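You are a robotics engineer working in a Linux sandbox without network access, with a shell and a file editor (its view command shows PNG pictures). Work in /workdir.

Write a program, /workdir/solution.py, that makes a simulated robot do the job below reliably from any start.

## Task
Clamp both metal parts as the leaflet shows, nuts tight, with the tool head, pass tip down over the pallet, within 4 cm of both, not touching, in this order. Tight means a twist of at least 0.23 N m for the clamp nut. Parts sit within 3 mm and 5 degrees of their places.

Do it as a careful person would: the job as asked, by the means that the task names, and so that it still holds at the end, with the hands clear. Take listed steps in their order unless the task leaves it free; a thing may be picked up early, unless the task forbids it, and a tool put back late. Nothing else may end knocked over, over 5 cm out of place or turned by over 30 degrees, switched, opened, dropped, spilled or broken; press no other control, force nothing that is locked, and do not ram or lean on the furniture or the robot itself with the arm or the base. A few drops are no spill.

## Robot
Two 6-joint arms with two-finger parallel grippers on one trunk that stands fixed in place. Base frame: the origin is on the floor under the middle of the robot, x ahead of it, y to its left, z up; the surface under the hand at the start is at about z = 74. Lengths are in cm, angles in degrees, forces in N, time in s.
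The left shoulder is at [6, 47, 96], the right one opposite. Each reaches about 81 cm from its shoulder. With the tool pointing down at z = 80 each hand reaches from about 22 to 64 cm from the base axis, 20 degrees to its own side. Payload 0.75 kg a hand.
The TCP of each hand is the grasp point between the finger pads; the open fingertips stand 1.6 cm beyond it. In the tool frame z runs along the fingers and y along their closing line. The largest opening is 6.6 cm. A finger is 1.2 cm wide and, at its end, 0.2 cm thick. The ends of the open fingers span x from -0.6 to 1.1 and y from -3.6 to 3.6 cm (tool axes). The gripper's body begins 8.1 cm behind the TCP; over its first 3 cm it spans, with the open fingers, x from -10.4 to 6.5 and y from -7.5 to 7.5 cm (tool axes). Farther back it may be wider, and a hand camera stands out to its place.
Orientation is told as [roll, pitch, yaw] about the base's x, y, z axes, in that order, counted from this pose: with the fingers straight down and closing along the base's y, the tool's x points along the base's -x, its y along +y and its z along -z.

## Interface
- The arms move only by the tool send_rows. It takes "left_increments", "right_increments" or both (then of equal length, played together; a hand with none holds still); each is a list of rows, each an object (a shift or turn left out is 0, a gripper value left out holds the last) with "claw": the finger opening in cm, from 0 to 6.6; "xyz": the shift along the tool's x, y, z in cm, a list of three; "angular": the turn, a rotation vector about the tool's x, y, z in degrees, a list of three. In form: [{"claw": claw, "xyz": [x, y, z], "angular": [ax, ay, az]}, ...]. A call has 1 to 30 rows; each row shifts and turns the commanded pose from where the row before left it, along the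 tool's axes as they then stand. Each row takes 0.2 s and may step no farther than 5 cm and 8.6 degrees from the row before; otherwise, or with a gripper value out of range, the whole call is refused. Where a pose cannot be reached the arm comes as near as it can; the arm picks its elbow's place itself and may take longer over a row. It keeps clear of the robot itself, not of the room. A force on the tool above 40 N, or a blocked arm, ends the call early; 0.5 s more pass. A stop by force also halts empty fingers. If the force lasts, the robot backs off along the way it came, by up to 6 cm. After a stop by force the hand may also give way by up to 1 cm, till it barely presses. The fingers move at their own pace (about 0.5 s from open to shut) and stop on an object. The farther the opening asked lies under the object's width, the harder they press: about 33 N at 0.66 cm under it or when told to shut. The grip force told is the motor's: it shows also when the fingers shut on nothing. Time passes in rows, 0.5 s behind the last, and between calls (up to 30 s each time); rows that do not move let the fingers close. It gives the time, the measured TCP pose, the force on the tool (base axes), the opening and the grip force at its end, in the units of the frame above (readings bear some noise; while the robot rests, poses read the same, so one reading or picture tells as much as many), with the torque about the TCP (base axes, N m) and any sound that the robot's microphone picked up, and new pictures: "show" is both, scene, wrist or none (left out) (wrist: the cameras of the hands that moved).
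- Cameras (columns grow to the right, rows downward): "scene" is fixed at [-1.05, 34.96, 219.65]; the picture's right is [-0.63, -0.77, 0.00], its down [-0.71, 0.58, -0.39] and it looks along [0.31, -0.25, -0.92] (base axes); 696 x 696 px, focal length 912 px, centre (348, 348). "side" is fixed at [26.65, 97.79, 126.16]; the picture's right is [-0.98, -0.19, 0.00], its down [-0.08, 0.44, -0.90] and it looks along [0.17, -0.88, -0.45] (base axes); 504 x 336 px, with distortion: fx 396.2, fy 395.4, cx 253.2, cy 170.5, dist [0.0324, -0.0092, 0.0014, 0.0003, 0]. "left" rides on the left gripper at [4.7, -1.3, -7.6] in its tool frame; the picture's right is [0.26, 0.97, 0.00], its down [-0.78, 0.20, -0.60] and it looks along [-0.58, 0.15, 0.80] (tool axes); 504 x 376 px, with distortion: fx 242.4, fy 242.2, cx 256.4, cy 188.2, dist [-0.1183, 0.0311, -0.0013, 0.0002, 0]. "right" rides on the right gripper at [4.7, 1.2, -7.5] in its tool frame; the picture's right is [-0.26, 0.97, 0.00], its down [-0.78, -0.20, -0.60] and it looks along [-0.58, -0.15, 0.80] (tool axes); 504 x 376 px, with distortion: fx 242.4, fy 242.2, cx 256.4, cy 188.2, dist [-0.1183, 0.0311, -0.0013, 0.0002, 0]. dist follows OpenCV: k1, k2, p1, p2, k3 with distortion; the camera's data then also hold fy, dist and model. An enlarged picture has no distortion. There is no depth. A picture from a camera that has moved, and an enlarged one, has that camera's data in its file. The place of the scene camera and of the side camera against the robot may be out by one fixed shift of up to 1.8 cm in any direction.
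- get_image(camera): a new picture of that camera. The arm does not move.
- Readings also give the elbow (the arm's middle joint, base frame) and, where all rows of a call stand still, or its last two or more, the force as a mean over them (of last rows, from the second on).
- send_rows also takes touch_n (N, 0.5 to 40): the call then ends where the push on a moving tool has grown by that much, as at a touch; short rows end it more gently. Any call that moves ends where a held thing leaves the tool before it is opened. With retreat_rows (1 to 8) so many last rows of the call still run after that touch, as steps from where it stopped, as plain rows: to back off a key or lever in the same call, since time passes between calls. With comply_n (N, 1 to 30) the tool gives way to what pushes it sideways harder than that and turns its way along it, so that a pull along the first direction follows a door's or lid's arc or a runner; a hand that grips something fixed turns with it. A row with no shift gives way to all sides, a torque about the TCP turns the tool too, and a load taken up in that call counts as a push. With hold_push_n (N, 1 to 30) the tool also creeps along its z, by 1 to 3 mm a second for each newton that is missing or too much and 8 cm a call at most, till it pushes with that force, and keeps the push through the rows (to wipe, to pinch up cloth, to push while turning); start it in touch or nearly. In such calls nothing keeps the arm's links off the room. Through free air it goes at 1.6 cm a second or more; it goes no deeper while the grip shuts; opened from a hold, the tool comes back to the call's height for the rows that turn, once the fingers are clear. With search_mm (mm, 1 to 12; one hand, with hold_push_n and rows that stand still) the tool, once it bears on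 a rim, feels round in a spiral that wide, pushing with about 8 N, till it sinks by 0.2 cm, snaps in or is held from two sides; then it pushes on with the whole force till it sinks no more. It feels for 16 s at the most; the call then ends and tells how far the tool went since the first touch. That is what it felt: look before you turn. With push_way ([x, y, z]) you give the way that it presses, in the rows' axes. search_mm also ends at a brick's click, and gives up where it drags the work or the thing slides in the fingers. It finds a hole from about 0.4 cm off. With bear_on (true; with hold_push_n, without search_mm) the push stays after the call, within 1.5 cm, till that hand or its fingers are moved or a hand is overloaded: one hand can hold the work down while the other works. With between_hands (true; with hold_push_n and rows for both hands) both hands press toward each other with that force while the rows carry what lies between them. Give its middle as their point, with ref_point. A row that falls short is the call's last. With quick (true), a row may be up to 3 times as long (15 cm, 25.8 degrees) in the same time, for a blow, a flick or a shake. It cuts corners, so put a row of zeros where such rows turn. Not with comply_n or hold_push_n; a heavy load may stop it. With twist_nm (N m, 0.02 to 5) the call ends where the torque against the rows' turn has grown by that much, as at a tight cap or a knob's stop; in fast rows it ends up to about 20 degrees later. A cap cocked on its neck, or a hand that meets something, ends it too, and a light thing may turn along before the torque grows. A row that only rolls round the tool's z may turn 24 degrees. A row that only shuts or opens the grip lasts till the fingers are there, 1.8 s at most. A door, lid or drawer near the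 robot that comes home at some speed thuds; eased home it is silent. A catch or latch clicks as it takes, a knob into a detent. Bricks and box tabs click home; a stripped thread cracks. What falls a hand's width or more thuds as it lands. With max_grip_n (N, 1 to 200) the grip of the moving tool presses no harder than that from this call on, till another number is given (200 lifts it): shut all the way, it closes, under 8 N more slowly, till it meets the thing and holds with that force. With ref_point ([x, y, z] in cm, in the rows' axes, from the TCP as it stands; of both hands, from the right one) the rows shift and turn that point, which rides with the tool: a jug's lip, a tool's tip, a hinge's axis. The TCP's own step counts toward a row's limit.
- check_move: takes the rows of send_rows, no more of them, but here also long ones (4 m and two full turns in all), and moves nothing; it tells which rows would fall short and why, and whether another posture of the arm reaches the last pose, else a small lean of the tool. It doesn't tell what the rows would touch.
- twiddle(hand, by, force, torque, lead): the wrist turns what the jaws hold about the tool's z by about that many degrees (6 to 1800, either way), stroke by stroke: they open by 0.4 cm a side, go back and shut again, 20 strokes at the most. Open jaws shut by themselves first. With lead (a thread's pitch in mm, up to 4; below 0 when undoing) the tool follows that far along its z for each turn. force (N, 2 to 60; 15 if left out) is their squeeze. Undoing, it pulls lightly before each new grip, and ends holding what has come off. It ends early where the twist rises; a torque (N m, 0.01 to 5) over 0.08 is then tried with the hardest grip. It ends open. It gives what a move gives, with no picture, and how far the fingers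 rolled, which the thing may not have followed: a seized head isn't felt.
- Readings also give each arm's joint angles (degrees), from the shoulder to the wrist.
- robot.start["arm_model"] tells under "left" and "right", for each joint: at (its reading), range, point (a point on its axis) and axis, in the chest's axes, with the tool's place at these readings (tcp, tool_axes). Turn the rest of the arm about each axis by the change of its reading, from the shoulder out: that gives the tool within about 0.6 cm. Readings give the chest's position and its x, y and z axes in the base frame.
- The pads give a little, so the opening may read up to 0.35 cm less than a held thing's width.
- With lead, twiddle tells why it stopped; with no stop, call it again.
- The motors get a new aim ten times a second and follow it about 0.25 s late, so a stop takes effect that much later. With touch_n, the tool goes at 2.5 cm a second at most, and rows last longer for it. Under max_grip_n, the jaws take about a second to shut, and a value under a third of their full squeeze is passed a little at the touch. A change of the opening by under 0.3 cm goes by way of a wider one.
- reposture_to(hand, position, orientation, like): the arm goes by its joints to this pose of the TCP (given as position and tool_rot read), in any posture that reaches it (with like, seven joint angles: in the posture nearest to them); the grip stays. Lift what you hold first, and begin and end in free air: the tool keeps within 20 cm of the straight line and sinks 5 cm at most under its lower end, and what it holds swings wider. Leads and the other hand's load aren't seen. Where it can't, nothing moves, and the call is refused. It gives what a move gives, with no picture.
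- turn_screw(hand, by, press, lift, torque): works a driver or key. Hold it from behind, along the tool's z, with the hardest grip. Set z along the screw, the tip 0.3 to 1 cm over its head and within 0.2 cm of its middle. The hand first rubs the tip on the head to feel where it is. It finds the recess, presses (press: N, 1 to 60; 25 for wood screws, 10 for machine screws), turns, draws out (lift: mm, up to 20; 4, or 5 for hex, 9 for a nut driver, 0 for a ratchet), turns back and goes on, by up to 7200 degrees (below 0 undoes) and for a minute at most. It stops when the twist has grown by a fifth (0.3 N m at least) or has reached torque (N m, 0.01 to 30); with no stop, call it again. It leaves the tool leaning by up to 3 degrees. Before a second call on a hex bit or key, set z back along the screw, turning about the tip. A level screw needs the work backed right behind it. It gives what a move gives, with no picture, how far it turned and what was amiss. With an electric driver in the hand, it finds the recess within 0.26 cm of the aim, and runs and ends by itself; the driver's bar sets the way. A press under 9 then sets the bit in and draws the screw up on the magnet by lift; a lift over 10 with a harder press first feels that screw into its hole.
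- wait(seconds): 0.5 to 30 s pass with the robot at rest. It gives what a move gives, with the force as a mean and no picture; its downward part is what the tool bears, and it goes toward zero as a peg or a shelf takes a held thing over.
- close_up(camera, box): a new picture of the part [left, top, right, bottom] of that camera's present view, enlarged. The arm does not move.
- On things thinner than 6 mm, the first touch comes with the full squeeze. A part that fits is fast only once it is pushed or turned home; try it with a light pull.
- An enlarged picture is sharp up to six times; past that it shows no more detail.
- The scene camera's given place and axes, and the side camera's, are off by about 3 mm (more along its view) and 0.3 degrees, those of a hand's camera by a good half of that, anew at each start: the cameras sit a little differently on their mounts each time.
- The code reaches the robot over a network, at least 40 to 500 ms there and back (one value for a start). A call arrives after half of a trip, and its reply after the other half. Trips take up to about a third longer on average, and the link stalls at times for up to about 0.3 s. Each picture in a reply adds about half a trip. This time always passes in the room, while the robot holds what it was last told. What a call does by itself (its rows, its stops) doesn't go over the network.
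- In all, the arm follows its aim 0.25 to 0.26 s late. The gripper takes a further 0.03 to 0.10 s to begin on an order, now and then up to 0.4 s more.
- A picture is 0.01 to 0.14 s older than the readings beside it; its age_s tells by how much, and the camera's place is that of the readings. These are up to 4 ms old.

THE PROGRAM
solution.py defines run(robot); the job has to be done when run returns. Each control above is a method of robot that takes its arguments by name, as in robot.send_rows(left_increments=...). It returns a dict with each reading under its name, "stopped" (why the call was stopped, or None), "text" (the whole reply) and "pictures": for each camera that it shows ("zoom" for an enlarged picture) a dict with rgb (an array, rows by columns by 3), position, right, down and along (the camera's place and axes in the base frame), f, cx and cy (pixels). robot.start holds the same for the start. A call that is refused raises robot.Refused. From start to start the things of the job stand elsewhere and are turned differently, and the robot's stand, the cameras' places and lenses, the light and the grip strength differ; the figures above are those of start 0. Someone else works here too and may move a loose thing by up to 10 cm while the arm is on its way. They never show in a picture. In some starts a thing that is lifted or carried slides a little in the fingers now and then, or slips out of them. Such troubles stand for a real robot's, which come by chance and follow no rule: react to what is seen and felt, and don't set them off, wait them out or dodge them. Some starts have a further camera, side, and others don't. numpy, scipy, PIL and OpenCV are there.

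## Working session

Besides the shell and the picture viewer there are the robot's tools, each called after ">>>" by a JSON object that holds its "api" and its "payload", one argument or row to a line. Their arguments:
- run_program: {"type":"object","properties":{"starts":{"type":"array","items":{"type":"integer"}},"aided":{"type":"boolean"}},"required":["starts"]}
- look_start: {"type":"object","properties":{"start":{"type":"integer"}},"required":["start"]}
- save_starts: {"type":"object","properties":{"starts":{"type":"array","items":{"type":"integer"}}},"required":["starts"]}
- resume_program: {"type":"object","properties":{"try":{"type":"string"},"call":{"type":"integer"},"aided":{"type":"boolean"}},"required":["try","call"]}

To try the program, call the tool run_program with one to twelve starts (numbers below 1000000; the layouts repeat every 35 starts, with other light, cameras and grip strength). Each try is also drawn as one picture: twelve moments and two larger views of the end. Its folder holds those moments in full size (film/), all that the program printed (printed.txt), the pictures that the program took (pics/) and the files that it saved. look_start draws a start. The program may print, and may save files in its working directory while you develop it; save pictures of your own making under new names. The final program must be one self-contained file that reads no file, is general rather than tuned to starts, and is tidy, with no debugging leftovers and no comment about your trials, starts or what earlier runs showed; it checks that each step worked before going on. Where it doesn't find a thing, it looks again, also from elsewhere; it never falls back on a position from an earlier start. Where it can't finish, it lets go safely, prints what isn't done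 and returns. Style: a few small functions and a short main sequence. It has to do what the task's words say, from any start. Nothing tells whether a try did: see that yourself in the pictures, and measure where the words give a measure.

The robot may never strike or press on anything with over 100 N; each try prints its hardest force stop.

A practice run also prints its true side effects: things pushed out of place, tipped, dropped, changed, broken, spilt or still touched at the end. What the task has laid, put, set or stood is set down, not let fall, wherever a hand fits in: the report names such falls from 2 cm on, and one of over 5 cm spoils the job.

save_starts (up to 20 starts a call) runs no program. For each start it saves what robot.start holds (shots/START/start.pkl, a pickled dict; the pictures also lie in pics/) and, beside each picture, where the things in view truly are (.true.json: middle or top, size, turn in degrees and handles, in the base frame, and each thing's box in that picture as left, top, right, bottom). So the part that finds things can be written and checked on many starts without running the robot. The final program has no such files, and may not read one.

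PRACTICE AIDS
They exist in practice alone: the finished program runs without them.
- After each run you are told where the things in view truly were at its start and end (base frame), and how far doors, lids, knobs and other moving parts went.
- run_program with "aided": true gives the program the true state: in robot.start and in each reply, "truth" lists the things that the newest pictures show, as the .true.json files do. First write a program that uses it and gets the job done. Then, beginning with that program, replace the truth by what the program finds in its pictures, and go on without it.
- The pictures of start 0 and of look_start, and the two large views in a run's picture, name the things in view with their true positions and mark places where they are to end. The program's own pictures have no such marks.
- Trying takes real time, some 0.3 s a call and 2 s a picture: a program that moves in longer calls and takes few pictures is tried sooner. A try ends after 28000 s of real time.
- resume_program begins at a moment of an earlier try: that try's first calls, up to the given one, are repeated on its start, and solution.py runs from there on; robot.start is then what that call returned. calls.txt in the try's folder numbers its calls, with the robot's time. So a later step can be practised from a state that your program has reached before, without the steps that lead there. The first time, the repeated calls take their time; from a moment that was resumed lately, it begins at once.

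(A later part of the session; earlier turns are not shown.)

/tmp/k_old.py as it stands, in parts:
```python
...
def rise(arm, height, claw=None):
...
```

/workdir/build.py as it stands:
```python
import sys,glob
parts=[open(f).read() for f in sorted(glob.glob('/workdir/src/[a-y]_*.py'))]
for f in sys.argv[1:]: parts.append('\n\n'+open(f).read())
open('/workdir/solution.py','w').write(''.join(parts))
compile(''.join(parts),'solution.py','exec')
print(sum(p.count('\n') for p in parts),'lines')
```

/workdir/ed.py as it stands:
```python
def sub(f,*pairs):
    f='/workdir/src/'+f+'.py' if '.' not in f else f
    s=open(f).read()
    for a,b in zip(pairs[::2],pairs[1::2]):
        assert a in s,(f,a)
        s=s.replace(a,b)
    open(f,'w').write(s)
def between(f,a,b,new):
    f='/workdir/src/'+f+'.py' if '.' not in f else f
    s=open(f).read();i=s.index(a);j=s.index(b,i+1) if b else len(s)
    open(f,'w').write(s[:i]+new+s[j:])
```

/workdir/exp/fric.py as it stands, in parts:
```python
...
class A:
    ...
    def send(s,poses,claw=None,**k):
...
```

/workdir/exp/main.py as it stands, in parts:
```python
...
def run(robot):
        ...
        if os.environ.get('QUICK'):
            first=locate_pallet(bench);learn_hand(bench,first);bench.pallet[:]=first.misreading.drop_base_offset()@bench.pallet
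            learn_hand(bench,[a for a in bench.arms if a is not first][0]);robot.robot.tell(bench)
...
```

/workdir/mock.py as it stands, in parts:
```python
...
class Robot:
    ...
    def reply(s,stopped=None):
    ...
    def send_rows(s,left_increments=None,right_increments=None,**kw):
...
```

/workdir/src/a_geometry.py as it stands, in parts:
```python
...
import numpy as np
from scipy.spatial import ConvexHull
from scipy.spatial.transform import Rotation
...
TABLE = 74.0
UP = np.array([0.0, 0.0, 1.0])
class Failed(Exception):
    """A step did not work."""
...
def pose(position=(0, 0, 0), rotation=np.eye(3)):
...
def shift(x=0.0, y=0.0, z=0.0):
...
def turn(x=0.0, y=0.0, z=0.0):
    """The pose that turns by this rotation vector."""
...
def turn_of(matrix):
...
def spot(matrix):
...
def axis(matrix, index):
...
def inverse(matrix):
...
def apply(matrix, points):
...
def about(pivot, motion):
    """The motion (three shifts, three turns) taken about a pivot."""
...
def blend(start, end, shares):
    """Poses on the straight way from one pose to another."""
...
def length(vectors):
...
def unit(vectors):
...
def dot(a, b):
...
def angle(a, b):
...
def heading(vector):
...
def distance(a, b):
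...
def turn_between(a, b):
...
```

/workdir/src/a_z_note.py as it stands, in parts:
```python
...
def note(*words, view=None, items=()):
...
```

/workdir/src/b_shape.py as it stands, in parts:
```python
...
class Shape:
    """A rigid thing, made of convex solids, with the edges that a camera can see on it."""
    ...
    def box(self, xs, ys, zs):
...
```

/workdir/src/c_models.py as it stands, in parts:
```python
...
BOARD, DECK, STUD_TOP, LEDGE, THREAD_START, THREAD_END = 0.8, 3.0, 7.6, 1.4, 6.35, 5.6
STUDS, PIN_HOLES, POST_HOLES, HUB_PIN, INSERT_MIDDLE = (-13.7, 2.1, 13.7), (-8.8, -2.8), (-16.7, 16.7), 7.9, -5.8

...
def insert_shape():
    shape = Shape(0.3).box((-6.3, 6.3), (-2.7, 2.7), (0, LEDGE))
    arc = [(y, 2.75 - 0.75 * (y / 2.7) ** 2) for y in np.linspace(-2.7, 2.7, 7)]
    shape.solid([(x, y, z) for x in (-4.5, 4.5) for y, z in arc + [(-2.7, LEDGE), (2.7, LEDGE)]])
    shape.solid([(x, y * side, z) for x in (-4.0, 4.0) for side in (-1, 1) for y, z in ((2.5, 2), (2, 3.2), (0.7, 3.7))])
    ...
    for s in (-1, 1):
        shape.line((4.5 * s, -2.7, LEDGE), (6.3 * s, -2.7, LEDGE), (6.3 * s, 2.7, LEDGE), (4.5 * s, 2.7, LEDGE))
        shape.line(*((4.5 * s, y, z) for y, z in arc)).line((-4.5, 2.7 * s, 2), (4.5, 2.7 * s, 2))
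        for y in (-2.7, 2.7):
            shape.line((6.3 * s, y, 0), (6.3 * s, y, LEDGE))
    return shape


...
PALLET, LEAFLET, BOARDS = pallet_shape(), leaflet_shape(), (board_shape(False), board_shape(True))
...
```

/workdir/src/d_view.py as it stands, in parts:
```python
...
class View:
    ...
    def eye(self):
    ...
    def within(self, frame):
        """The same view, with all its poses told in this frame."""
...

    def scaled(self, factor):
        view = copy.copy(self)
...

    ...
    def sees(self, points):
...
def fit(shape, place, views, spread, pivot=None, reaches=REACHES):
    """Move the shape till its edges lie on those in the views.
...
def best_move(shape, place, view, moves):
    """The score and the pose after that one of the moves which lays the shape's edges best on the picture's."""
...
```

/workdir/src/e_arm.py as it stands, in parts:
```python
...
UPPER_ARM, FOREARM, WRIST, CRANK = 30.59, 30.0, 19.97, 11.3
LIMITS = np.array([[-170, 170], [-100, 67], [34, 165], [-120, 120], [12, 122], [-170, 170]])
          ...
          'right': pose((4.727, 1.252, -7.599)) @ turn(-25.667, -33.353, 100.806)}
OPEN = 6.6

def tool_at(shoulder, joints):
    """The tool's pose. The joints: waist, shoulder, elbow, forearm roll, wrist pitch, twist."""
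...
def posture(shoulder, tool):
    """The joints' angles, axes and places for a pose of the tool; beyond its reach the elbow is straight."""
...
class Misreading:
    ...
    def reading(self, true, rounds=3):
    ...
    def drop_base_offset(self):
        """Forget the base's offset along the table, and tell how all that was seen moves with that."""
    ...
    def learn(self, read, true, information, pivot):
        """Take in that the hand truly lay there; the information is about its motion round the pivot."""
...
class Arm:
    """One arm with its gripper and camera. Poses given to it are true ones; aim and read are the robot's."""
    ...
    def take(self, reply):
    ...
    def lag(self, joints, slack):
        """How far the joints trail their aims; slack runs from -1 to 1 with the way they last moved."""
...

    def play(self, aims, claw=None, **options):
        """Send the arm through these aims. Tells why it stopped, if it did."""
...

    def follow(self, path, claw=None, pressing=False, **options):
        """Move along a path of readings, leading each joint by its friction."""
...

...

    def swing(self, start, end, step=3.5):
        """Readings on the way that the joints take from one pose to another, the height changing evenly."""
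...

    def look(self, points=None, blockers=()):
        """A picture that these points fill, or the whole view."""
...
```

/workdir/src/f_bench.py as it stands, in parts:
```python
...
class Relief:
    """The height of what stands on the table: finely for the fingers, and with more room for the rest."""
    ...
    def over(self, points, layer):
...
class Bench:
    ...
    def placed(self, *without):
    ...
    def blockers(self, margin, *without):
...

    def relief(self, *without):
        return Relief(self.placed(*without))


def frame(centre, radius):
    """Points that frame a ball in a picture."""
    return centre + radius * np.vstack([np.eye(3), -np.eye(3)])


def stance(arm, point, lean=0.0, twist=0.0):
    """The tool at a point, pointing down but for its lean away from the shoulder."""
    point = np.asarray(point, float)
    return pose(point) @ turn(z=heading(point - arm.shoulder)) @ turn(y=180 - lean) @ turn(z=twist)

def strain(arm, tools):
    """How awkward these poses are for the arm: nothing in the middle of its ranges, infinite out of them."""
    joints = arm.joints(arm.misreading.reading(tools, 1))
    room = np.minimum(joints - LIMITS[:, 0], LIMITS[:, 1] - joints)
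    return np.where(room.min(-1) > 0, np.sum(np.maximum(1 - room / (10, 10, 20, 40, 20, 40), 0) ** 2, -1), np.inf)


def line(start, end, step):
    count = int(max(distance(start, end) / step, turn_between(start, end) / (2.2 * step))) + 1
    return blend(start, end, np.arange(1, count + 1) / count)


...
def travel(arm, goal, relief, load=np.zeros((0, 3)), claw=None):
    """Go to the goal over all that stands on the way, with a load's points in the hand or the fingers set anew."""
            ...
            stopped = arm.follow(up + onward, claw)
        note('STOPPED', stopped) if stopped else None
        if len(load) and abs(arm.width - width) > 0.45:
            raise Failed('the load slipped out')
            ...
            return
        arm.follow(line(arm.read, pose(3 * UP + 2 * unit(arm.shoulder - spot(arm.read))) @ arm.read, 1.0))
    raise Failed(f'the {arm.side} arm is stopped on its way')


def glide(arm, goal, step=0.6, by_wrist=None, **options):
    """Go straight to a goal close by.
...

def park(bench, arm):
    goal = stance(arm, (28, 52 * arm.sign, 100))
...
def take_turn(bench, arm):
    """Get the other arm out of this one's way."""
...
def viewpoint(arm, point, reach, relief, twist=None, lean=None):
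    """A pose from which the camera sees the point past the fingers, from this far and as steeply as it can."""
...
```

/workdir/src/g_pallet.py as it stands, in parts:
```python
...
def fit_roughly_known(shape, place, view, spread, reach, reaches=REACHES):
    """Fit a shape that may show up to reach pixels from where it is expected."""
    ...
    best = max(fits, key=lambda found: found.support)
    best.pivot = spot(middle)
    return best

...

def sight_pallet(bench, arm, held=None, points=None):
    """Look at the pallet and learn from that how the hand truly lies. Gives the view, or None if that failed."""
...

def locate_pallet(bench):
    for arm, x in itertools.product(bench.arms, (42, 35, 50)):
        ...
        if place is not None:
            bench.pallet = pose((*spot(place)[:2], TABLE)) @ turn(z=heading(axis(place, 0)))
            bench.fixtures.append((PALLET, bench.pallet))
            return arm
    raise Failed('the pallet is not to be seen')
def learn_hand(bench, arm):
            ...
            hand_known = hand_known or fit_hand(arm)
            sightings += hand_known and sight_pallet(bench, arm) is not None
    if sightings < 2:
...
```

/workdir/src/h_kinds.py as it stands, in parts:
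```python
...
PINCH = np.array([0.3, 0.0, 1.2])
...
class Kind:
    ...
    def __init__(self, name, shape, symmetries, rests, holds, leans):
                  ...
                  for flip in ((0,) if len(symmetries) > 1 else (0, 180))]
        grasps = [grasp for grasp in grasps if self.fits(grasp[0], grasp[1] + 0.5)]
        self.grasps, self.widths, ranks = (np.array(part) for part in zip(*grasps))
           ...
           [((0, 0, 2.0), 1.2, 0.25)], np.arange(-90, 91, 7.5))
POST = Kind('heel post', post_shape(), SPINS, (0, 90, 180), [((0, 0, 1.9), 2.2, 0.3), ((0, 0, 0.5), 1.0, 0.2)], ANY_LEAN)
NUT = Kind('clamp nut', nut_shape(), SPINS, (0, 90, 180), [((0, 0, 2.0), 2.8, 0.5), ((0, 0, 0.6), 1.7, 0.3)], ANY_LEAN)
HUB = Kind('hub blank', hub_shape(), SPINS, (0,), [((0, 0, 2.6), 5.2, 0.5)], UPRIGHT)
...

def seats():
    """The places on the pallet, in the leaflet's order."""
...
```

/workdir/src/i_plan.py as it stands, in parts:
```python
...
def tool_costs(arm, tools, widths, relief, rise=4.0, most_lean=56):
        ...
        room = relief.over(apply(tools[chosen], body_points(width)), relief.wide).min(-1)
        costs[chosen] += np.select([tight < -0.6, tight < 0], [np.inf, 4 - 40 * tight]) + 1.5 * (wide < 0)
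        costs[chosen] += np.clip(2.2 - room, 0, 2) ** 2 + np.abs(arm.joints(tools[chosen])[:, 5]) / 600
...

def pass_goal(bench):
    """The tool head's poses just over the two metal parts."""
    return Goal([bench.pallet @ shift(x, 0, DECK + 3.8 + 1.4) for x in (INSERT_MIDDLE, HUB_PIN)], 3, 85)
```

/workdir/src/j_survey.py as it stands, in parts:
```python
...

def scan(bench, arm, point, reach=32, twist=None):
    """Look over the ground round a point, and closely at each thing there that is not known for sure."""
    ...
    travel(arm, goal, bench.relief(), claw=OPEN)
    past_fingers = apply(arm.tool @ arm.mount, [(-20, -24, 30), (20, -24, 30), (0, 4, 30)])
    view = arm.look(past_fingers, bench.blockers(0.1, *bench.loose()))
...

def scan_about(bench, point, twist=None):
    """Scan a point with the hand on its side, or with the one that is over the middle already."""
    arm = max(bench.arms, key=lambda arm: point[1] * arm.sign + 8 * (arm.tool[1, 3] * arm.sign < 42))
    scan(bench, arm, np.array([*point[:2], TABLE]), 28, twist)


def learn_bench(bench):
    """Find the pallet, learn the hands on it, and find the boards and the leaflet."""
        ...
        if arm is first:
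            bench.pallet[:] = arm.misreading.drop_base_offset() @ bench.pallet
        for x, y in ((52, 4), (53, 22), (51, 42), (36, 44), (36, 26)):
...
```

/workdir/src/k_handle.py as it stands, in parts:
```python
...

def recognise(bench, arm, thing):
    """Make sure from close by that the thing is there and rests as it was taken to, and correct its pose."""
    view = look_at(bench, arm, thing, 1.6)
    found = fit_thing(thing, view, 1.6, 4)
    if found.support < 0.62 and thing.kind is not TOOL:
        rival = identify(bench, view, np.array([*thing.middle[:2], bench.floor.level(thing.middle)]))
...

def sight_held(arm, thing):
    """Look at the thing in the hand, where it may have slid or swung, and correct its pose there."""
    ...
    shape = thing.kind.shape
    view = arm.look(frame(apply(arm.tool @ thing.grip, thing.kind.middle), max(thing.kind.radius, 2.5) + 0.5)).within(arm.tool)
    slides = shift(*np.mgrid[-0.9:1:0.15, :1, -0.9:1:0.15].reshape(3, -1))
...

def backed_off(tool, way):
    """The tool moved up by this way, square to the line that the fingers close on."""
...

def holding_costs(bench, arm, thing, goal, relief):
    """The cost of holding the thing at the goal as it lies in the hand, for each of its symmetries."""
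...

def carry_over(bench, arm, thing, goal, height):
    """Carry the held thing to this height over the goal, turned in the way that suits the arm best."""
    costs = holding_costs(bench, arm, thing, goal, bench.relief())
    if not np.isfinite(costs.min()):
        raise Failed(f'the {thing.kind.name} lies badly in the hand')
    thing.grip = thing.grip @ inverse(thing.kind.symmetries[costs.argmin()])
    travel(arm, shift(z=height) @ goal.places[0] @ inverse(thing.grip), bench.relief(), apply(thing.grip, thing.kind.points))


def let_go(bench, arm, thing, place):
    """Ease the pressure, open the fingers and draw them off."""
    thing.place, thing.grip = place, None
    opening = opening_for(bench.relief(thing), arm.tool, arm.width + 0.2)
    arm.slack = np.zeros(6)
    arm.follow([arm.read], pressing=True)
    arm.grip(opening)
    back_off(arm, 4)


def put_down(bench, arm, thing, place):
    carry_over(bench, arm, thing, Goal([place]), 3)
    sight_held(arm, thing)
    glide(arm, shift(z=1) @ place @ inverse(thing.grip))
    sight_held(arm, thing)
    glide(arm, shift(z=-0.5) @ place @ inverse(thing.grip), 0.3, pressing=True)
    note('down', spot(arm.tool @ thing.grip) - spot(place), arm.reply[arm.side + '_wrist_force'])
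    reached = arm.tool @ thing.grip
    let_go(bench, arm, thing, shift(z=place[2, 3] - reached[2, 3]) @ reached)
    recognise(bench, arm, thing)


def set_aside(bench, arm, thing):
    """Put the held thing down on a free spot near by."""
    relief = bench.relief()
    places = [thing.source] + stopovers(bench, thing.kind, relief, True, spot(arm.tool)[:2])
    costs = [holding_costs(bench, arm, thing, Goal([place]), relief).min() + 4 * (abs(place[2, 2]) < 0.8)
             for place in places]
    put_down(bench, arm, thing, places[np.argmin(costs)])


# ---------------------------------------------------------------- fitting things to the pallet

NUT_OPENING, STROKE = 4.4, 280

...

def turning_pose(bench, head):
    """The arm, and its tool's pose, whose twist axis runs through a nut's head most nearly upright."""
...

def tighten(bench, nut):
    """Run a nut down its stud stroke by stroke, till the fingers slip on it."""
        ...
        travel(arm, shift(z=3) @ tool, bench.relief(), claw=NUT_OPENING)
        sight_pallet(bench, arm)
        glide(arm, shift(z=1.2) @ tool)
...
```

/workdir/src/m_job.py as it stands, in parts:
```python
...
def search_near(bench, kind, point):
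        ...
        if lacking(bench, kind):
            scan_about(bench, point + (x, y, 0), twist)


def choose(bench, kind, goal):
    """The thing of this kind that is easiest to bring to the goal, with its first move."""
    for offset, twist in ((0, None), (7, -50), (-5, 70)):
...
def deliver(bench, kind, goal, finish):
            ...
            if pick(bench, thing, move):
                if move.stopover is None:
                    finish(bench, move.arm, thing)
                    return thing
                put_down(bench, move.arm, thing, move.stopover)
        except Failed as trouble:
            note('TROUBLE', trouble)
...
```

```bash
cd /workdir
cat > /tmp/e.py <<'E'
from ed import *
sub('a_geometry',"from scipy.spatial import ConvexHull","from scipy.optimize import lsq_linear\nfrom scipy.spatial import ConvexHull")
sub('c_models',"arc = [(y, 2.75 - 0.75 * (y / 2.7) ** 2)","arc = [(y, 2.77 - 0.52 * (y / 2.7) ** 2)",
 "shape.line((4.5 * s, -2.7, LEDGE), (6.3 * s, -2.7, LEDGE), (6.3 * s, 2.7, LEDGE), (4.5 * s, 2.7, LEDGE))","shape.line((4.5 * s, -2.7, 1.35), (6.3 * s, -2.7, 1.35), (6.3 * s, 2.7, 1.35), (4.5 * s, 2.7, 1.35))",
 "shape.line(*((4.5 * s, y, z) for y, z in arc)).line((-4.5, 2.7 * s, 2), (4.5, 2.7 * s, 2))","shape.line(*((4.48 * s, y, z) for y, z in arc)).line((-4.5, 2.7 * s, 2.25), (4.5, 2.7 * s, 2.25))",
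 "Shape(0.3).box((-6.3, 6.3), (-2.7, 2.7), (0, LEDGE))","Shape(0.3).box((-6.3, 6.3), (-2.7, 2.7), (0, 1.35))",
 "for x in (-4.5, 4.5) for y, z in arc + [(-2.7, LEDGE), (2.7, LEDGE)]","for x in (-4.48, 4.48) for y, z in arc + [(-2.7, 1.35), (2.7, 1.35)]",
 "shape.line((6.3 * s, y, 0), (6.3 * s, y, LEDGE))","shape.line((6.3 * s, y, 0), (6.3 * s, y, 1.35))")
between('e_arm',"    def play(self","    def follow(",'''    def send(self, rows, aim, **options):
        """Send rows that end at this aim. Tells why the arm did not get there, if it did not."""
        self.take(self.robot.send_rows(**{self.side + '_increments': rows}, **options))
        stopped = self.reply['stopped'] or ('out of reach' if 'out of reach' in self.reply['text'] else None)
        note('STOP', self.side, stopped[:110], spot(self.read)) if stopped else None
        self.aim, self.slack = (self.read, np.zeros(6)) if stopped else (aim, self.slack)
        return stopped

    def play(self, aims, claw=None):
        """Send the arm through these aims, with the fingers set anew at the outset if an opening is given."""
        steps = []
        for before, after in zip([self.aim, *aims], aims):
            count = int(max(distance(before, after) / 4.8, turn_between(before, after) / 8.3)) + 1
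            steps.extend(blend(before, after, np.arange(1, count + 1) / count))
        for first in range(0, len(steps), 30):
            batch = np.array(steps[first:first + 30])
            moves = inverse(np.array([self.aim, *batch[:-1]])) @ batch
            rows = [{'xyz': spot(move).tolist(), 'angular': turn_of(move).tolist()} for move in moves]
            if claw is not None:
                rows[0]['claw'] = float(np.clip(claw, 0, OPEN))
            stopped = self.send(rows, batch[-1])
            if stopped:
                return stopped
        return None

''')
between('e_arm',"    def follow(","    def swing(",'''    def follow(self, path, claw=None):
        """Move through free air along a path of readings, leading each joint by its friction."""
        joints = self.joints(np.array([self.read, *path]))
        joints[:, 2] = np.maximum(joints[:, 2], LIMITS[2, 0] - 6)
        marks, slacks = joints[0], []
        for now in joints[1:]:
            moved = np.abs(now - marks) > 0.07
            self.slack, marks = np.where(moved, np.sign(now - marks), self.slack), np.where(moved, now, marks)
            slacks.append(self.slack)
        aims = tool_at(self.shoulder, joints[1:] + self.lag(joints[1:], np.array(slacks)))
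        stopped = self.play([*aims, aims[-1]], claw)
        if not stopped:
            self.aim = self.aim_to_stay()
        return stopped

    def aim_to_stay(self):
        """The aim that goes with the present reading while nothing touches the hand."""
        joints = self.joints(self.read)
        return tool_at(self.shoulder, joints + self.lag(joints, self.slack))

    def push(self):
        """How far the hand is held up over its aim; each cm makes about 5 N."""
        return self.aim_to_stay()[2, 3] - self.aim[2, 3]

    def relax(self):
        self.slack = np.zeros(6)
        self.play([self.aim_to_stay()] * 2)

    def nudge(self, goal, point):
        """Move towards a pose close by, so that above all this point, which rides with the tool, gets there.

        The wrist does it, with the shoulder for the way down, as a joint that turns back first has to take up its
        play. The elbow is kept taut against a push from below.
        """
        joints, axes, pivots = posture(self.shoulder, self.read)
        motion, weights = goal @ inverse(self.tool), np.array([30, 30, 12, 1, 1, 1])
        slopes = np.vstack([np.radians(np.cross(axes, point[:, None] - pivots, axis=0)), axes])
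        wanted = np.r_[apply(motion, point) - point, turn_of(motion)]
        used, change = [1, 3 if joints[4] > 30 else 0, 4, 5], np.zeros(6)
        change[used] = lsq_linear(weights[:, None] * slopes[:, used], weights * wanted, ([0, -2, -2, -4], [2, 2, 2, 4])).x
        slack = np.where(np.abs(change) > 0.05, np.sign(change), self.slack)
        slack[1:3] = 1
        change += self.lag(joints, slack) - self.lag(joints, self.slack)
        self.slack = slack
        return self.play([tool_at(self.shoulder, self.joints(self.aim) + change)] * 2)

    def grip(self, width):
        self.play([self.aim] * 3, width)

    def roll(self, twist, step=23.5, claw=None, **options):
        """Turn the last joint to this angle, once the fingers have got to their opening if one is given."""
        degrees = twist - self.joints(self.aim)[5]
        count = int(abs(degrees) / step) + 1
        rows = [{'claw': claw}] * (claw is not None) + [{'angular': [0, 0, degrees / count]}] * count
        return self.send(rows + [{'xyz': [0, 0, 0]}], self.aim @ turn(z=degrees), **options)

''')
between('f_bench',"def strain(","def line(",'''def strain(arm, tools):
    """How awkward these poses are for the arm: nothing in the middle of its ranges, infinite out of them."""
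    joints = arm.joints(arm.misreading.reading(tools, 1))
    room = np.minimum(joints - LIMITS[:, 0], LIMITS[:, 1] - joints) / (10, 10, 20, 40, 20, 40)
    rear = apply(tools, [(0, 0, -WRIST), (-10, 0, -12), (6, 0, -9), (0, -7, -9), (0, 7, -9)])[..., 0].min(-1)
    room = np.concatenate([room, (rear[..., None] - TRUNK) / 3], -1)
    return np.where(room.min(-1) > 0, np.sum(np.maximum(1 - room, 0) ** 2, -1), np.inf)


''')
sub('e_arm',"OPEN = 6.6","OPEN, TRUNK = 6.6, 18.0")
sub('f_bench',"        note('STOPPED', stopped) if stopped else None\n","",
 "        arm.follow(line(arm.read, pose(3 * UP + 2 * unit(arm.shoulder - spot(arm.read))) @ arm.read, 1.0))",
 "        easier = stance(arm, arm.shoulder + 45 * unit((spot(arm.read) - arm.shoulder) * (2, 1, 0)))\n        arm.follow(line(arm.read, pose(3 * UP + 2 * unit(spot(easier) - spot(arm.read))) @ arm.read, 1.0))")
between('f_bench',"def glide(","def park(",'''def glide(arm, goal, step=0.6, claw=None):
    """Go straight to a goal close by."""
    return arm.follow(line(arm.read, arm.misreading.reading(goal), step), claw)


def backed_off(tool, way):
    """The tool moved up by this way, square to the line that the fingers close on."""
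    across = axis(tool, 1)
    return pose(way * unit(UP - across * across[2])) @ tool


def settle(arm, goal, point):
    """Come down to a goal in small steps. Tells how far a point of the tool is then from where it should be."""
    glide(arm, backed_off(goal, 0.7))
    for gap in (0.25, 0, 0):
        arm.nudge(backed_off(goal, gap), apply(arm.tool, point))
        miss = apply(arm.tool, point) - apply(goal, point)
        if length(miss[:2]) < 0.07 and miss[2] < 0.12:
            break
    note('settled', miss, turn_of(arm.tool @ inverse(goal)))
    return length(miss)


''')
sub('f_bench',"""    def relief(self, *without):
        return Relief(self.placed(*without))
""","""    def relief(self, *without):
        return Relief(self.placed(*without))

    def move_pallet(self, place):
        \"\"\"Take in that the pallet, with all that is fitted to it, stands about there.\"\"\"
        place = pose((*spot(place)[:2], TABLE)) @ turn(z=heading(axis(place, 0)))
        for thing in self.things:
            if thing.fitted:
                thing.place = place @ inverse(self.pallet) @ thing.place
        self.fixtures = [(PALLET, place)] + self.fixtures[1:]
        self.pallet, self.floor = place, Relief(self.fixtures)
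""")
between('g_pallet',"def sight_pallet(","def locate_pallet(",'''def seek_pallet(view, place):
    """Fit the pallet where it may have been pushed or turned from a pose."""
    shifts = shift(*np.mgrid[-9:9.1:0.3, -9:9.1:0.3, :1].reshape(3, -1))
    starts = sorted((best_move(PALLET, place @ turn(z=yaw), view, shifts) for yaw in range(-14, 15, 2)),
                    key=lambda start: -start[0])
    return max((fit_roughly_known(PALLET, start, view, [1, 1, 0.5, 1, 1, 3], 8) for _, start in starts[:4]),
               key=lambda found: found.support)


def sight_pallet(bench, arm, held=None, points=None):
    """Look at the pallet, and learn how the hand truly lies or that the pallet has moved. False if it isn't seen."""
    view = arm.look(points, [blocker for blocker in bench.blockers(0.15) if blocker[0] is not PALLET]
                    + ([] if held is None else [(held.kind.shape, arm.tool @ held.grip, 0.25)]))
    spread, depth = arm.misreading.spread(arm.read), view.eye[2] - TABLE - DECK
    off, turned = spread[:3].max(), spread[3:].max()
    off += depth * np.radians(turned)
    found = fit_roughly_known(PALLET, bench.pallet, view, [2 * off] * 3 + [2 * turned] * 3,
                              min(48, max(8, 2.5 * off * view.f / depth)))
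    if found.support < 0.55 and points is None:
        found = max(found, seek_pallet(view, bench.pallet), key=lambda found: found.support)
    note('pallet', arm.side, found.support, found.count, spot(found.place) - spot(bench.pallet), turn_of(found.place @ inverse(bench.pallet)), view=view, items=[(PALLET, found.place)])
    if found.support < 0.55 or found.count < 60 or distance(found.place, bench.pallet) > 14:
        return False
    motion = found.place @ inverse(bench.pallet)
    if length((apply(motion, found.pivot) - found.pivot)[:2]) > 0.4 + 2 * off or abs(turn_of(motion)[2]) > 1 + 2 * turned:
        note('PALLET MOVED', off, turned)
        bench.move_pallet(found.place)
    arm.misreading.learn(arm.read, bench.pallet @ inverse(found.place) @ arm.tool, found.information, found.pivot)
    return True


''')
sub('g_pallet',"""            bench.pallet = pose((*spot(place)[:2], TABLE)) @ turn(z=heading(axis(place, 0)))
            bench.fixtures.append((PALLET, bench.pallet))
""","            bench.move_pallet(place)\n","sight_pallet(bench, arm) is not None","sight_pallet(bench, arm)",
"""    best.pivot = spot(middle)
""","""    best.pivot = spot(middle)
""")
sub('j_survey',"bench.pallet[:] = arm.misreading.drop_base_offset() @ bench.pallet","bench.move_pallet(arm.misreading.drop_base_offset() @ bench.pallet)")
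sub('exp/main.py',"bench.pallet[:]=first.misreading.drop_base_offset()@bench.pallet","bench.move_pallet(first.misreading.drop_base_offset()@bench.pallet)")
sub('h_kinds',"grasps = [grasp for grasp in grasps if self.fits(grasp[0], grasp[1] + 0.5)]","grasps = [grasp for grasp in grasps if all(self.fits(grasp[0] @ shift(x), grasp[1] + 0.15) for x in (-0.1, 0.1))]",
 "((0, 0, 0.5), 1.0, 0.2)","((0, 0, 0.25), 1.0, 0.2)","((0, 0, 0.6), 1.7, 0.3)","((0, 0, 0.3), 1.7, 0.3)")
sub('i_plan',"np.select([tight < -0.6, tight < 0], [np.inf, 4 - 40 * tight])","np.select([(tight < -0.6) | (room < 0.4), tight < 0], [np.inf, 4 - 40 * tight])")
between('i_plan',"def pass_goal(",None,'''def pass_goal(bench):
    return Goal([bench.pallet @ place for place in PASS], 3, 85)
''')
sub('h_kinds',"def seats():",'''PASS = [shift(x, 0, DECK + PART_HEIGHT + 1.4) for x in (INSERT_MIDDLE, HUB_PIN)]


def seats():''')
sub('c_models',"STUDS, PIN_HOLES,","PART_HEIGHT = 3.8\nSTUDS, PIN_HOLES,")
sub('j_survey',"def learn_bench(",'''def scan_deck(bench, kind, x):
    """Look over a stretch of the pallet's deck for a thing of this kind. Only its edges tell it from the metal."""
    point = apply(bench.pallet, (x, 0, DECK))
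    arm = view_from_near(bench, point, 24)
    if arm is None or not sight_pallet(bench, arm):
        return
    view, relief = arm.look(frame(point, 8.5), bench.blockers(0.1)), bench.relief()
    points = apply(bench.pallet, np.mgrid[x - 6:x + 6:0.25, -6.5:6.5:0.25, :1].reshape(3, -1).T + DECK * UP)
    moves = pose(points[np.abs(relief.over(points, relief.sure)) < 0.3] - point)
    starts = sorted((best_move(kind.shape, place, view.unblocked(), moves) for place in pose(point) @ kind.lies),
                    key=lambda start: -start[0])
    fits = [fit(kind.shape, place, [view], kind.spread(place, 0.3), apply(place, kind.middle)) for _, place in starts[:8]]
    thing = max((Thing(kind, found.place, found.support * view.sees(apply(found.place, kind.points)).mean())
                 for found in fits), key=lambda thing: thing.likeness)
    note('deck', kind.name, thing.likeness, thing.middle, view=view, items=[(kind.shape, thing.place)])
    if thing.likeness > 0.45:
        admit(bench, thing)


def learn_bench(''')
between('j_survey',"def scan(bench","    past_fingers",'''def go_and_view(bench, arm, point, reach, twist=None):
    """Bring the open hand's camera over a point. False if it can't get there."""
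    goal = viewpoint(arm, point, reach, bench.relief(), twist)
    if goal is not None:
        take_turn(bench, arm)
        travel(arm, goal, bench.relief(), claw=OPEN)
    return goal is not None


def arm_for(bench, point):
    """The arm on a point's side, or the one that is over the middle already."""
    return max(bench.arms, key=lambda arm: point[1] * arm.sign + 8 * (arm.tool[1, 3] * arm.sign < 42))


def scan(bench, arm, point, reach=32, twist=None):
    """Look over the ground round a point, and closely at each thing there that is not known for sure."""
    if not go_and_view(bench, arm, point, reach, twist):
        return
''')
between('j_survey',"def scan_about(","def scan_deck(",'''def scan_about(bench, point, twist=None):
    scan(bench, arm_for(bench, point), np.array([*point[:2], TABLE]), 28, twist)


''')
sub('j_survey',"""    arm = view_from_near(bench, point, 24)
    if arm is None or not sight_pallet(bench, arm):
""","""    arm = arm_for(bench, point)
    if not go_and_view(bench, arm, point, 24) or not sight_pallet(bench, arm):
""")
sub('d_view',"    def scaled(self, factor):","""    def unblocked(self):
        view = copy.copy(self)
        view.blockers = []
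        return view

    def scaled(self, factor):""")

# handling
sub('k_handle',"def sight_held(arm, thing):","def sight_held(bench, arm, thing):",
"    view = arm.look(frame(apply(arm.tool @ thing.grip, thing.kind.middle), max(thing.kind.radius, 2.5) + 0.5)).within(arm.tool)",
"    middle = apply(arm.tool @ thing.grip, thing.kind.middle)\n    view = arm.look(frame(middle, max(thing.kind.radius, 2.5) + 0.5), [(PALLET, bench.pallet, -0.1)]).within(arm.tool)")
between('k_handle',"def backed_off(","def holding_costs(",'''def rise(arm, way):
    arm.follow(line(arm.read, backed_off(arm.read, way), 1.0))


def moved_along(tool, motion):
    """The tool's pose with its pinch moved along with a thing, and turned with it about the upright only."""
    pinch = apply(tool, PINCH)
    return about(pinch, np.r_[apply(motion, pinch) - pinch, 0, 0, turn_of(motion)[2]]) @ tool


def pick(bench, thing, move):
    """Take the thing up and learn how it lies in the hand. False if it turns out to need another plan."""
    arm, planned = move.arm, inverse(thing.place)
    opening = opening_for(bench.relief(thing), move.tool, move.width)
    take_turn(bench, arm)
    bench.misses.append(move.tool)
    travel(arm, backed_off(move.tool, 5.5), bench.relief(), claw=OPEN)
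    if not recognise(bench, arm, thing):
        bench.misses.pop()
        return False
    glide(arm, backed_off(moved_along(move.tool, thing.place @ planned), 2.5), claw=opening)
    found = fit_thing(thing, look_at(bench, arm, thing, 0.5), 0.5, 2)
    if found.support < 0.3:
        raise Failed(f'the {thing.kind.name} is not where it was')
    thing.place = found.place
    if settle(arm, moved_along(move.tool, thing.place @ planned), PINCH) > 0.45:
        raise Failed(f'the hand does not get at the {thing.kind.name}')
    grip = squared(thing.kind, inverse(arm.tool) @ thing.place)
    arm.grip(0)
    note('gripped', arm.width, move.width, arm.reply[arm.side + '_finger_force'])
    if not move.width - 0.55 < arm.width < move.width + 0.35:
        arm.grip(opening)
        raise Failed(f'the fingers missed the {thing.kind.name}')
    thing.source, thing.place, thing.grip, thing.width = thing.place, None, grip, arm.width
    arm.follow(line(arm.read, shift(z=3.6) @ arm.read, 0.6))
    sight_held(bench, arm, thing)
    bench.misses.pop()
    return True


''')
between('k_handle',"def carry_over(","def set_aside(",'''def carry_over(bench, arm, thing, goal, height):
    """Carry the held thing to this height over the goal, turned in the way that suits the arm best."""
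    for _ in range(3):
        costs = holding_costs(bench, arm, thing, goal, bench.relief())
        if not np.isfinite(costs.min()):
            raise Failed(f'the {thing.kind.name} lies badly in the hand')
        grip = thing.grip = thing.grip @ inverse(thing.kind.symmetries[costs.argmin()])
        travel(arm, shift(z=height) @ goal.places[0] @ inverse(grip), bench.relief(), apply(grip, thing.kind.points))
        sight_held(bench, arm, thing)
        if turn_between(grip, thing.grip) < 5:
            return


def hover(bench, arm, thing, place, gap):
    """Bring the held thing to this height over a pose close by, and see how it lies in the hand."""
    tool = shift(z=0.2) @ place @ inverse(thing.grip)
    if not np.isfinite(tool_costs(arm, tool[None], np.array([thing.width]), bench.relief(), gap, 90)[0]):
        raise Failed(f'the {thing.kind.name} has slid too far in the hand')
    glide(arm, shift(z=gap) @ place @ inverse(thing.grip))
    sight_held(bench, arm, thing)


def lower(arm, thing, place, entry=0.0, offsets=()):
    """Ease the held thing down to a pose, kept over its middle, till it bears lightly on something.

    entry is the height at which it meets its hole or pin. Where it is held up it feels for the way on at the offsets.
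    """
    offset, offsets, waits = np.zeros(2), list(offsets), 0
    for _ in range(45):
        point = spot(arm.tool @ thing.grip)
        *miss, height = point - spot(place)
        note('  low', point - spot(place), arm.push())
        if arm.push() > 0.8:
            if height < 0.35 or not offsets:
                return
            offset, step = offsets.pop(0), 0
        elif 0.05 < height - entry < 0.45 and length(miss - offset) > 0.06 and waits < 3:
            step, waits = 0, waits + 1
        else:
            step = np.clip(abs(height - entry) - 0.2, 0.2, 0.45)
        if arm.nudge(shift(*offset, height - step) @ place @ inverse(thing.grip), point):
            return


def let_go(bench, arm, thing, place):
    """Ease the pressure, open the fingers and draw them off."""
    thing.place, thing.grip = place, None
    opening = opening_for(bench.relief(thing), arm.tool, arm.width + 0.2)
    arm.relax()
    arm.grip(opening)
    rise(arm, 4)


def put_down(bench, arm, thing, place):
    carry_over(bench, arm, thing, Goal([place]), 3)
    hover(bench, arm, thing, place, 1)
    lower(arm, thing, place, -1)
    reached = arm.tool @ thing.grip
    note('down', spot(reached) - spot(place), turn_of(reached @ inverse(place)))
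    let_go(bench, arm, thing, shift(z=place[2, 3] - reached[2, 3]) @ reached)
    recognise(bench, arm, thing)


''')
between('k_handle',"NUT_OPENING, STROKE","def turning_pose(",'''NUT_OPENING, STROKE, SNUG, TIGHT = 4.4, 280, 0.24, 0.3
FEELING = 0.22 * np.array([(-1, 0), (-0.5, 0.87), (0.5, 0.87), (1, 0), (0.5, -0.87), (-0.5, -0.87), (-1, 0), (0, 0)])


def line_up(bench, arm, thing, place, gap):
    """Bring the held thing to this height over a pose in the pallet's frame, and see where both truly are."""
    hover(bench, arm, thing, bench.pallet @ place, gap)
    near = frame(spot(bench.pallet @ place), 5.5 + thing.kind.radius)
    if not (sight_pallet(bench, arm, thing, near) or sight_pallet(bench, arm, thing)):
        note('UNSEEN')
    note('lined', spot(arm.tool @ thing.grip) - spot(bench.pallet @ place), turn_of(arm.tool @ thing.grip @ inverse(bench.pallet @ place)))


def sight_seated(bench, arm, thing, seat):
    """Fit the thing in or just over its seat."""
    sight_pallet(bench, arm, points=frame(thing.middle, 9)) or sight_pallet(bench, arm)
    thing.place = bench.pallet @ seat.place
    view = look_at(bench, arm, thing, 1.0)
    return max((fit_thing(Thing(thing.kind, shift(z=z) @ thing.place), view, 0.4, 2) for z in (0, seat.entry / 2, seat.entry)),
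               key=lambda found: found.support - 0.05 * distance(found.place, thing.place))


def is_seated(bench, arm, thing, seat):
    """Whether the thing shows in its seat, from here or else from two other sides."""
    for twist in (60, -60, None):
        found = sight_seated(bench, arm, thing, seat)
        off = inverse(thing.place) @ found.place
        turned = length(turn_of(off)[:2] if thing.kind.round else turn_of(off))
        note('SEATED', thing.kind.name, found.support, apply(off, thing.kind.middle) - thing.kind.middle, turn_of(off))
        if found.support > 0.33 and length(apply(off, thing.kind.middle) - thing.kind.middle) < 0.5 and turned < 6:
            return True
        if twist is not None:
            go_and_view(bench, arm, thing.middle, 18, twist)
    if found.support < 0.45:
        raise Failed(f'the {thing.kind.name} is not in its place')
    thing.place = found.place
    return False


def fit_in(bench, arm, thing, seat):
    """Set the held thing into its seat."""
    for _ in range(4):
        carry_over(bench, arm, thing, seat_goal(bench, seat), seat.entry + 3)
        sight_pallet(bench, arm, thing)
        for gap in (1.6, 0.8):
            line_up(bench, arm, thing, seat.place, seat.entry + gap)
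        place, outward = bench.pallet @ seat.place, turn(z=heading(spot(arm.tool) - arm.shoulder))[:2, :2]
        lower(arm, thing, place, seat.entry, FEELING @ outward.T)
        sight_held(bench, arm, thing)
        height = (arm.tool @ thing.grip)[2, 3] - place[2, 3]
        note('LOWERED', thing.kind.name, spot(arm.tool @ thing.grip) - spot(place), turn_of(arm.tool @ thing.grip @ inverse(place)), arm.reply[arm.side + '_wrist_force'])
        if height < 0.55:
            let_go(bench, arm, thing, place)
            thing.fitted = is_seated(bench, arm, thing, seat)
            return thing.fitted
        note('MISSED')
        arm.follow(line(arm.read, shift(z=seat.entry + 2 - height) @ arm.read, 0.5))
    raise Failed(f'the {thing.kind.name} does not go in')


''')
between('k_handle',"def tighten(",None,'''def turn_nut(arm, start, end, step, twist):
    """Take hold of the nut anew and turn it. True if the twist has risen this high."""
    arm.roll(start, claw=NUT_OPENING)
    arm.grip(0)
    if not 2.3 < arm.width < 3.3:
        raise Failed('the fingers missed a clamp nut')
    stopped = arm.roll(end, step, twist_nm=twist)
    note('stroke', arm.joints(arm.read)[5], dot(arm.reply[arm.side + '_wrist_torque'], axis(arm.read, 2)), arm.width, spot(arm.tool), arm.reply[arm.side + '_wrist_force'], stopped)
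    if stopped and not ('torque' in stopped or 'twist' in stopped):
        raise Failed('the hand is stopped at a clamp nut')
    return bool(stopped)


def run_down(bench, nut):
    """Turn a nut stroke by stroke till it is snug, then slowly till it is tight. True if it was felt to be so."""
    arm, tool = turning_pose(bench, apply(nut.place, (0, 0, 2)))
    note('turning', arm.side, angle(axis(tool, 2), -UP), arm.joints(arm.misreading.reading(tool)), spot(tool))
    take_turn(bench, arm)
    travel(arm, shift(z=3) @ tool, bench.relief(), claw=NUT_OPENING)
    tool = inverse(nut.place) @ tool
    sight_pallet(bench, arm)
    glide(arm, shift(z=1.6) @ nut.place @ tool)
    sight_pallet(bench, arm, points=frame(nut.middle, 8))
    try:
        return settle(arm, nut.place @ tool, apply(inverse(tool), (0, 0, 2))) < 0.4 and any(
            turn_nut(arm, -STROKE / 2, STROKE / 2, 23.5, SNUG) and turn_nut(arm, -15, 15, 2, TIGHT) for _ in range(11))
    except Failed as trouble:
        note('TROUBLE', trouble)
        return False
    finally:
        arm.roll(0, claw=NUT_OPENING)
        arm.follow(line(arm.read, shift(z=4) @ arm.read, 1.0), OPEN)
        sight_nut(bench, arm, nut)


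def sight_nut(bench, arm, nut):
    """See how far down its stud a nut is."""
    sight_pallet(bench, arm, points=frame(nut.middle, 9)) or sight_pallet(bench, arm)
    down = shift(z=TABLE + THREAD_END - nut.place[2, 3]) @ nut.place
    view = look_at(bench, arm, nut, 0.8)
    found = max((fit(NUT.shape, shift(z=z) @ down, [view], [0.07, 0.07, 0.3, 0.3, 0.3, 1]) for z in (0, 0.25, 0.5, 0.75)),
                key=lambda found: found.support)
    note('NUT', found.support, spot(found.place) - spot(down), view=view, items=[(NUT.shape, found.place)])
    if found.support > 0.3:
        nut.place = shift(z=np.clip(found.place[2, 3] - down[2, 3], 0, THREAD_START - THREAD_END)) @ down


def tighten(bench, nut):
    for _ in range(4):
        if run_down(bench, nut) and nut.place[2, 3] < TABLE + THREAD_END + 0.3:
            return
    raise Failed('a clamp nut does not come tight')


def pass_over(bench, arm, tool):
    """Pass the held tool head, tip down, just over both metal parts, and put it down where it was taken."""
    carry_over(bench, arm, tool, pass_goal(bench), 4)
    sight_pallet(bench, arm, tool)
    for place in PASS:
        for gap in (2.4, 1.0, 0.0):
            line_up(bench, arm, tool, place, gap)
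        tip = inverse(bench.pallet) @ arm.tool @ tool.grip
        if distance(tip, place) > 1 or angle(axis(tip, 2), UP) > 10:
            raise Failed('the tool head did not get over a part')
        hover(bench, arm, tool, bench.pallet @ place, 2.4)
    put_down(bench, arm, tool, tool.source)
    return True
''')
sub('k_handle',"""    recognise(bench, arm, thing)


def set_aside""","""    recognise(bench, arm, thing)
    return True


def set_aside""")
sub('m_job',"""                if move.stopover is None:
                    finish(bench, move.arm, thing)
                    return thing
                put_down(bench, move.arm, thing, move.stopover)
""","""                if move.stopover is not None:
                    put_down(bench, move.arm, thing, move.stopover)
                elif finish(bench, move.arm, thing):
                    return thing
""",
"""            scan_about(bench, point + (x, y, 0), twist)
""","""            scan_about(bench, point + (x, y, 0), twist)
    for x in sorted((-14, -5, 5, 14), key=lambda x: length(apply(bench.pallet, (x, 0, 0)) - point)):
        if lacking(bench, kind) and length((apply(bench.pallet, (x, 0, 0)) - point)[:2]) < 25:
            scan_deck(bench, kind, x)
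""")
E
python3 - < /tmp/e.py && python3 build.py exp/main.py; sed -n 1,200p mock.py | cut -c1-220
```

```text
2162 lines
"""Offline stand-in for the robot: python3 mock.py START  (runs solution.py in /tmp/mockSTART)"""
import sys,os,runpy,pickle,cv2,numpy as np
sys.path.insert(0,'/workdir')
from dev import truth_of
G=runpy.run_path('/workdir/solution.py');G=G['pose'].__globals__
globals().update({k:v for k,v in G.items() if not k.startswith('__')})
SH={'pallet':(pallet_shape(),(225,215,220),3.8),'dowel pin':(pin_shape(),(200,195,190),1.3),'heel post':(post_shape(),(120,110,105),1.3),'clamp nut':(nut_shape(),(30,28,28),1.3),'hub blank':(hub_shape(),(210,210,215),1.9
def faces(sh):
    if not hasattr(sh,'faces'):
        sh.faces=[]
        for c,pl in zip(sh.corners,sh.solids):
            sh.faces.append([(p,c[abs(c@p[:3]+p[3])<3e-3]) for p in pl])
    return sh.faces
class Robot:
    class Refused(Exception): pass
    def __init__(s,n):
        rng=np.random.default_rng(n);s.rng=rng
        st=pickle.load(open(f'/workdir/shots/{n%35}/start.pkl','rb'));s.t=0;s.things=[];s.truth=truth_of(n)
        for o in s.truth:
            if o['name'] in SH:
                sh,col,h=SH[o['name']];tilt=o['tilt'] if o['tilt']>45 else 0
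                P=pose(o['centre'])@turn(z=o['yaw']+90*(45<tilt<135))@turn(y=tilt)@shift(x=.6*(o['name']=='long strap'),z=-h)
                s.things.append([o['name'],sh,P,col])
            elif 'board' in o['name']:
                sh=board_shape(o['name'][0]=='c').box((-10,10),(-15,15),(0,.8))
                s.things.append([o['name'],sh,pose((*o['centre'][:2],74))@turn(z=o['yaw']),(80,100,128)])
        y=s.things[0][2][1,3]
        s.things.append(['leaflet',Shape().solid([(a,b,c) for a,c in((0,0),(14.8,26.5),(19.3,0)) for b in(-21,21)]),pose((max(64,s.things[0][2][0,3]+20),y,74)),(235,230,215)])
        s.h={}
        for side,sg in(('left',1),('right',-1)):
            m=Misreading(np.array([6,47*sg,96.]));m.state[:12]=rng.normal(size=12)*m.SPREAD[:12]*.8
            s.h[side]=dict(read=read_pose(st,side),aim=read_pose(st,side),w=6.6,m=m,mount=pose(rng.normal(size=3)*.1)@MOUNTS[side],held=None,S=m.shoulder)
        s.start=s.reply();s.start['pictures']={k:dict(st['pictures'][k],**s.cam(k)) for k in s.h}
        if os.environ.get('AIDED'): s.start['truth']=s.truth
    def cam(s,k):
        c=s.h[k]['read']@MOUNTS[k];return dict(position=spot(c),right=c[:3,0],down=c[:3,1],along=c[:3,2])
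    def tool(s,k): return s.h[k]['m'].true(s.h[k]['read'])
    def reply(s,stopped=None):
        o=dict(stopped=stopped,text='',time_s=s.t,pictures={})
        for k,h in s.h.items():
            o[k+'_position']=spot(h['read']).round(2);o[k+'_tool_rot']=Rotation.from_matrix(h['read'][:3,:3]@np.diag([-1.,1,-1])).as_euler('xyz',degrees=True).round(1)
            o[k+'_grip_width']=h['w'];o[k+'_finger_force']=33.*(h['held'] is not None);o[k+'_wrist_force']=np.zeros(3);o[k+'_wrist_torque']=np.array([0,0,h.get('tq',0)])
        return o
    def wait(s,seconds): s.t+=seconds;return s.reply()
    def grip(s,k,w):
        h=s.h[k];T=s.tool(k)
        if h['held'] is not None:
            if w>h['w']+.2: h['held']=None;h['w']=w
            return
        if w<h['w']:
            ys=np.arange(-h['w']/2,h['w']/2,.02)
            for t in s.things[1:]:
                ins=np.any([t[1].gap(apply(inverse(t[2])@T,stack(.3,ys,z)))<0 for z in(1.5,1.2,.9)],0)
                if ins.any() and np.ptp(ys[ins])>w:
                    t[2]=T@shift(y=-ys[ins].mean())@inverse(T)@t[2];h['held']=(t,inverse(T)@t[2]);h['w']=np.ptp(ys[ins])-.2;return
        h['w']=w
    def send_rows(s,left_increments=None,right_increments=None,**kw):
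        for k,rows in(('left',left_increments),('right',right_increments)):
            if not rows: continue
            h=s.h[k]
            if len(rows)>30: raise s.Refused('rows')
            for r in rows:
                d=pose(r.get('xyz',(0,0,0)))@turn(*r.get('angular',(0,0,0)))
                if length(spot(d))>5 or length(turn_of(d))>(24 if abs(np.array(r.get('angular',(0,0,0)))[:2]).max()<1e-9 else 8.6): raise s.Refused('step')
                h['aim']=h['aim']@d
                qa,q=posture(h['S'],h['aim'])[0],posture(h['S'],h['read'])[0]
                a=Arm.lag(type('A',(),dict(shoulder=h['S'])),qa,np.array([[1],[-1]]))
                h['read']=tool_at(h['S'],np.clip(q,qa-a[0],qa-a[1]))
                h['tq']=0
                if h['held'] is not None:
                    t=h['held'][0];L=apply(inverse(s.things[0][2]),spot(t[2]))
                    if t[0]=='clamp nut' and 'xyz' not in r and 'angular' in r:
                        t[2]=shift(z=max(5.6-L[2],-r['angular'][2]/360*.125))@t[2];h['held']=(t,inverse(s.tool(k))@t[2])
                    else:
                        N=s.tool(k)@h['held'][1];M=apply(inverse(s.things[0][2]),spot(N))
                        if abs(M[1])<.5 and abs(M[0])<18 and t[0]!='tool head': low={'dowel pin':1.6+2.6*(N[2,2]<0),'heel post':1.8,'clamp nut':min(6.35,L[2]),'long strap':4.4,'short strap':4.4}.get(t[0],3);up=74+low-N[2
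                        else: up=74+.8*any('board' in b[0] and (abs(apply(inverse(b[2]),spot(N))[:2])<(10,15)).all() for b in s.things)-apply(N,t[1].extent())[:,2].min()
                        if up>0: h['read']=shift(z=up)@h['read']
                        t[2]=s.tool(k)@h['held'][1]
                    h['tq']=.4*(t[0]=='clamp nut' and L[2]<5.63)
                if 'claw' in r: s.grip(k,r['claw'])
                s.t+=.2
                pts=apply(s.tool(k),np.vstack([finger_points(h['w']),body_points(h['w'])]))
                for t in s.things:
                    if (h['held'] is None or t is not h['held'][0]) and length(pts-spot(t[2])).min()<32 and t[1].gap(apply(inverse(t[2]),pts)).min()<-.25: print('HIT',t[0],round(s.t,1))
                if pts[:,2].min()<73.9: print('HIT table',round(s.t,1))
        s.t+=.6;return s.reply()
    def close_up(s,camera,box):
        h=s.h[camera];lens=s.start['pictures'][camera];b=np.array(box,float)
        c=(b.reshape(2,2)-(lens['cx'],lens['cy']))/lens['f'];c*=1-lens['dist'][0]*np.minimum(dot(c,c),1)[:,None]
        f=504/(c[1,0]-c[0,0]);cx,cy=-c[0]*f
        pic=dict(rgb=np.zeros((376,504,3),np.uint8),f=f,cx=cx,cy=cy,**s.cam(camera));v=View(pic,s.tool(camera)@h['mount'])
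        im=np.empty((376,504,3),np.uint8);im[:]=(160,125,88)
        def poly(p,col):
            if ((p-v.eye)@v.camera[:3,2]).min()>.3: cv2.fillConvexPoly(im,cv2.convexHull(np.clip(v.project(p)*16,-3e5,3e5).round().astype(np.int32)),[int(x) for x in col],cv2.LINE_8,4)
        items=[]
        for n,sh,P,col in s.things+[['hand',hand_shape(h['w']),s.tool(camera),(20,20,20)]]:
            for c,fs in zip(sh.corners,faces(sh)):
                w=apply(P,c);flat=np.ptp(c,axis=0).max()>12.9
                items.append(((not flat,w[:,2].min().round(1)-.01*length(w.mean(0)-v.eye) if n!='hand' else 999),n,P,fs,col))
        a=np.linspace(0,6.283,20)
        for _,n,P,fs,col in sorted(items,key=lambda i:i[0]):
            e=apply(inverse(P),v.eye)
            for p,c in fs:
                if p[:3]@e+p[3]>0 and len(c)>2: poly(apply(P,c),np.array(col)*(.45+.55*max(0,(P[:3,:3]@p[:3])[2])))
            if n=='pallet':
                for x in PIN_HOLES+POST_HOLES: r=.65 if x in PIN_HOLES else .55;poly(apply(P,stack(x+r*np.cos(a),r*np.sin(a),3)),(70,65,65))
        pic['rgb']=np.clip(cv2.GaussianBlur(im,(0,0),.7)+s.rng.normal(size=im.shape)*2,0,255).astype(np.uint8);s.t+=.3
        return dict(pictures=dict(zoom=pic),stopped=None,text='')
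    def tell(s,bench):
        K={k.name:k for k in STOCK};D=bench.pallet@inverse(s.things[0][2])
        for n,sh,P,col in s.things[1:]:
            if n in K: bench.things.append(Thing(K[n],D@P))
            elif n=='leaflet': bench.fixtures.append((LEAFLET,D@P))
            else: bench.fixtures+=[(PLATE,D@P),(BOARDS[n[0]=='c'],D@P)]
        bench.table[:]=(GRID[...,0]>24.5)&(abs(GRID[...,1])<66);bench.bare=bench.table>0;bench.floor=Relief(bench.fixtures)
if __name__=='__main__':
    n=int(sys.argv[1]);os.makedirs(f'/tmp/mock{n}',exist_ok=True);os.chdir(f'/tmp/mock{n}');os.system('rm -rf dbg')
    r=Robot(n);G['run'](r);P=r.things[0][2]
    print('time',round(r.t),[(t[0][:7],*spot(inverse(P)@t[2]).round(1).tolist()) for t in r.things[1:] if 'board' not in t[0] and t[0]!='leaflet'])
```

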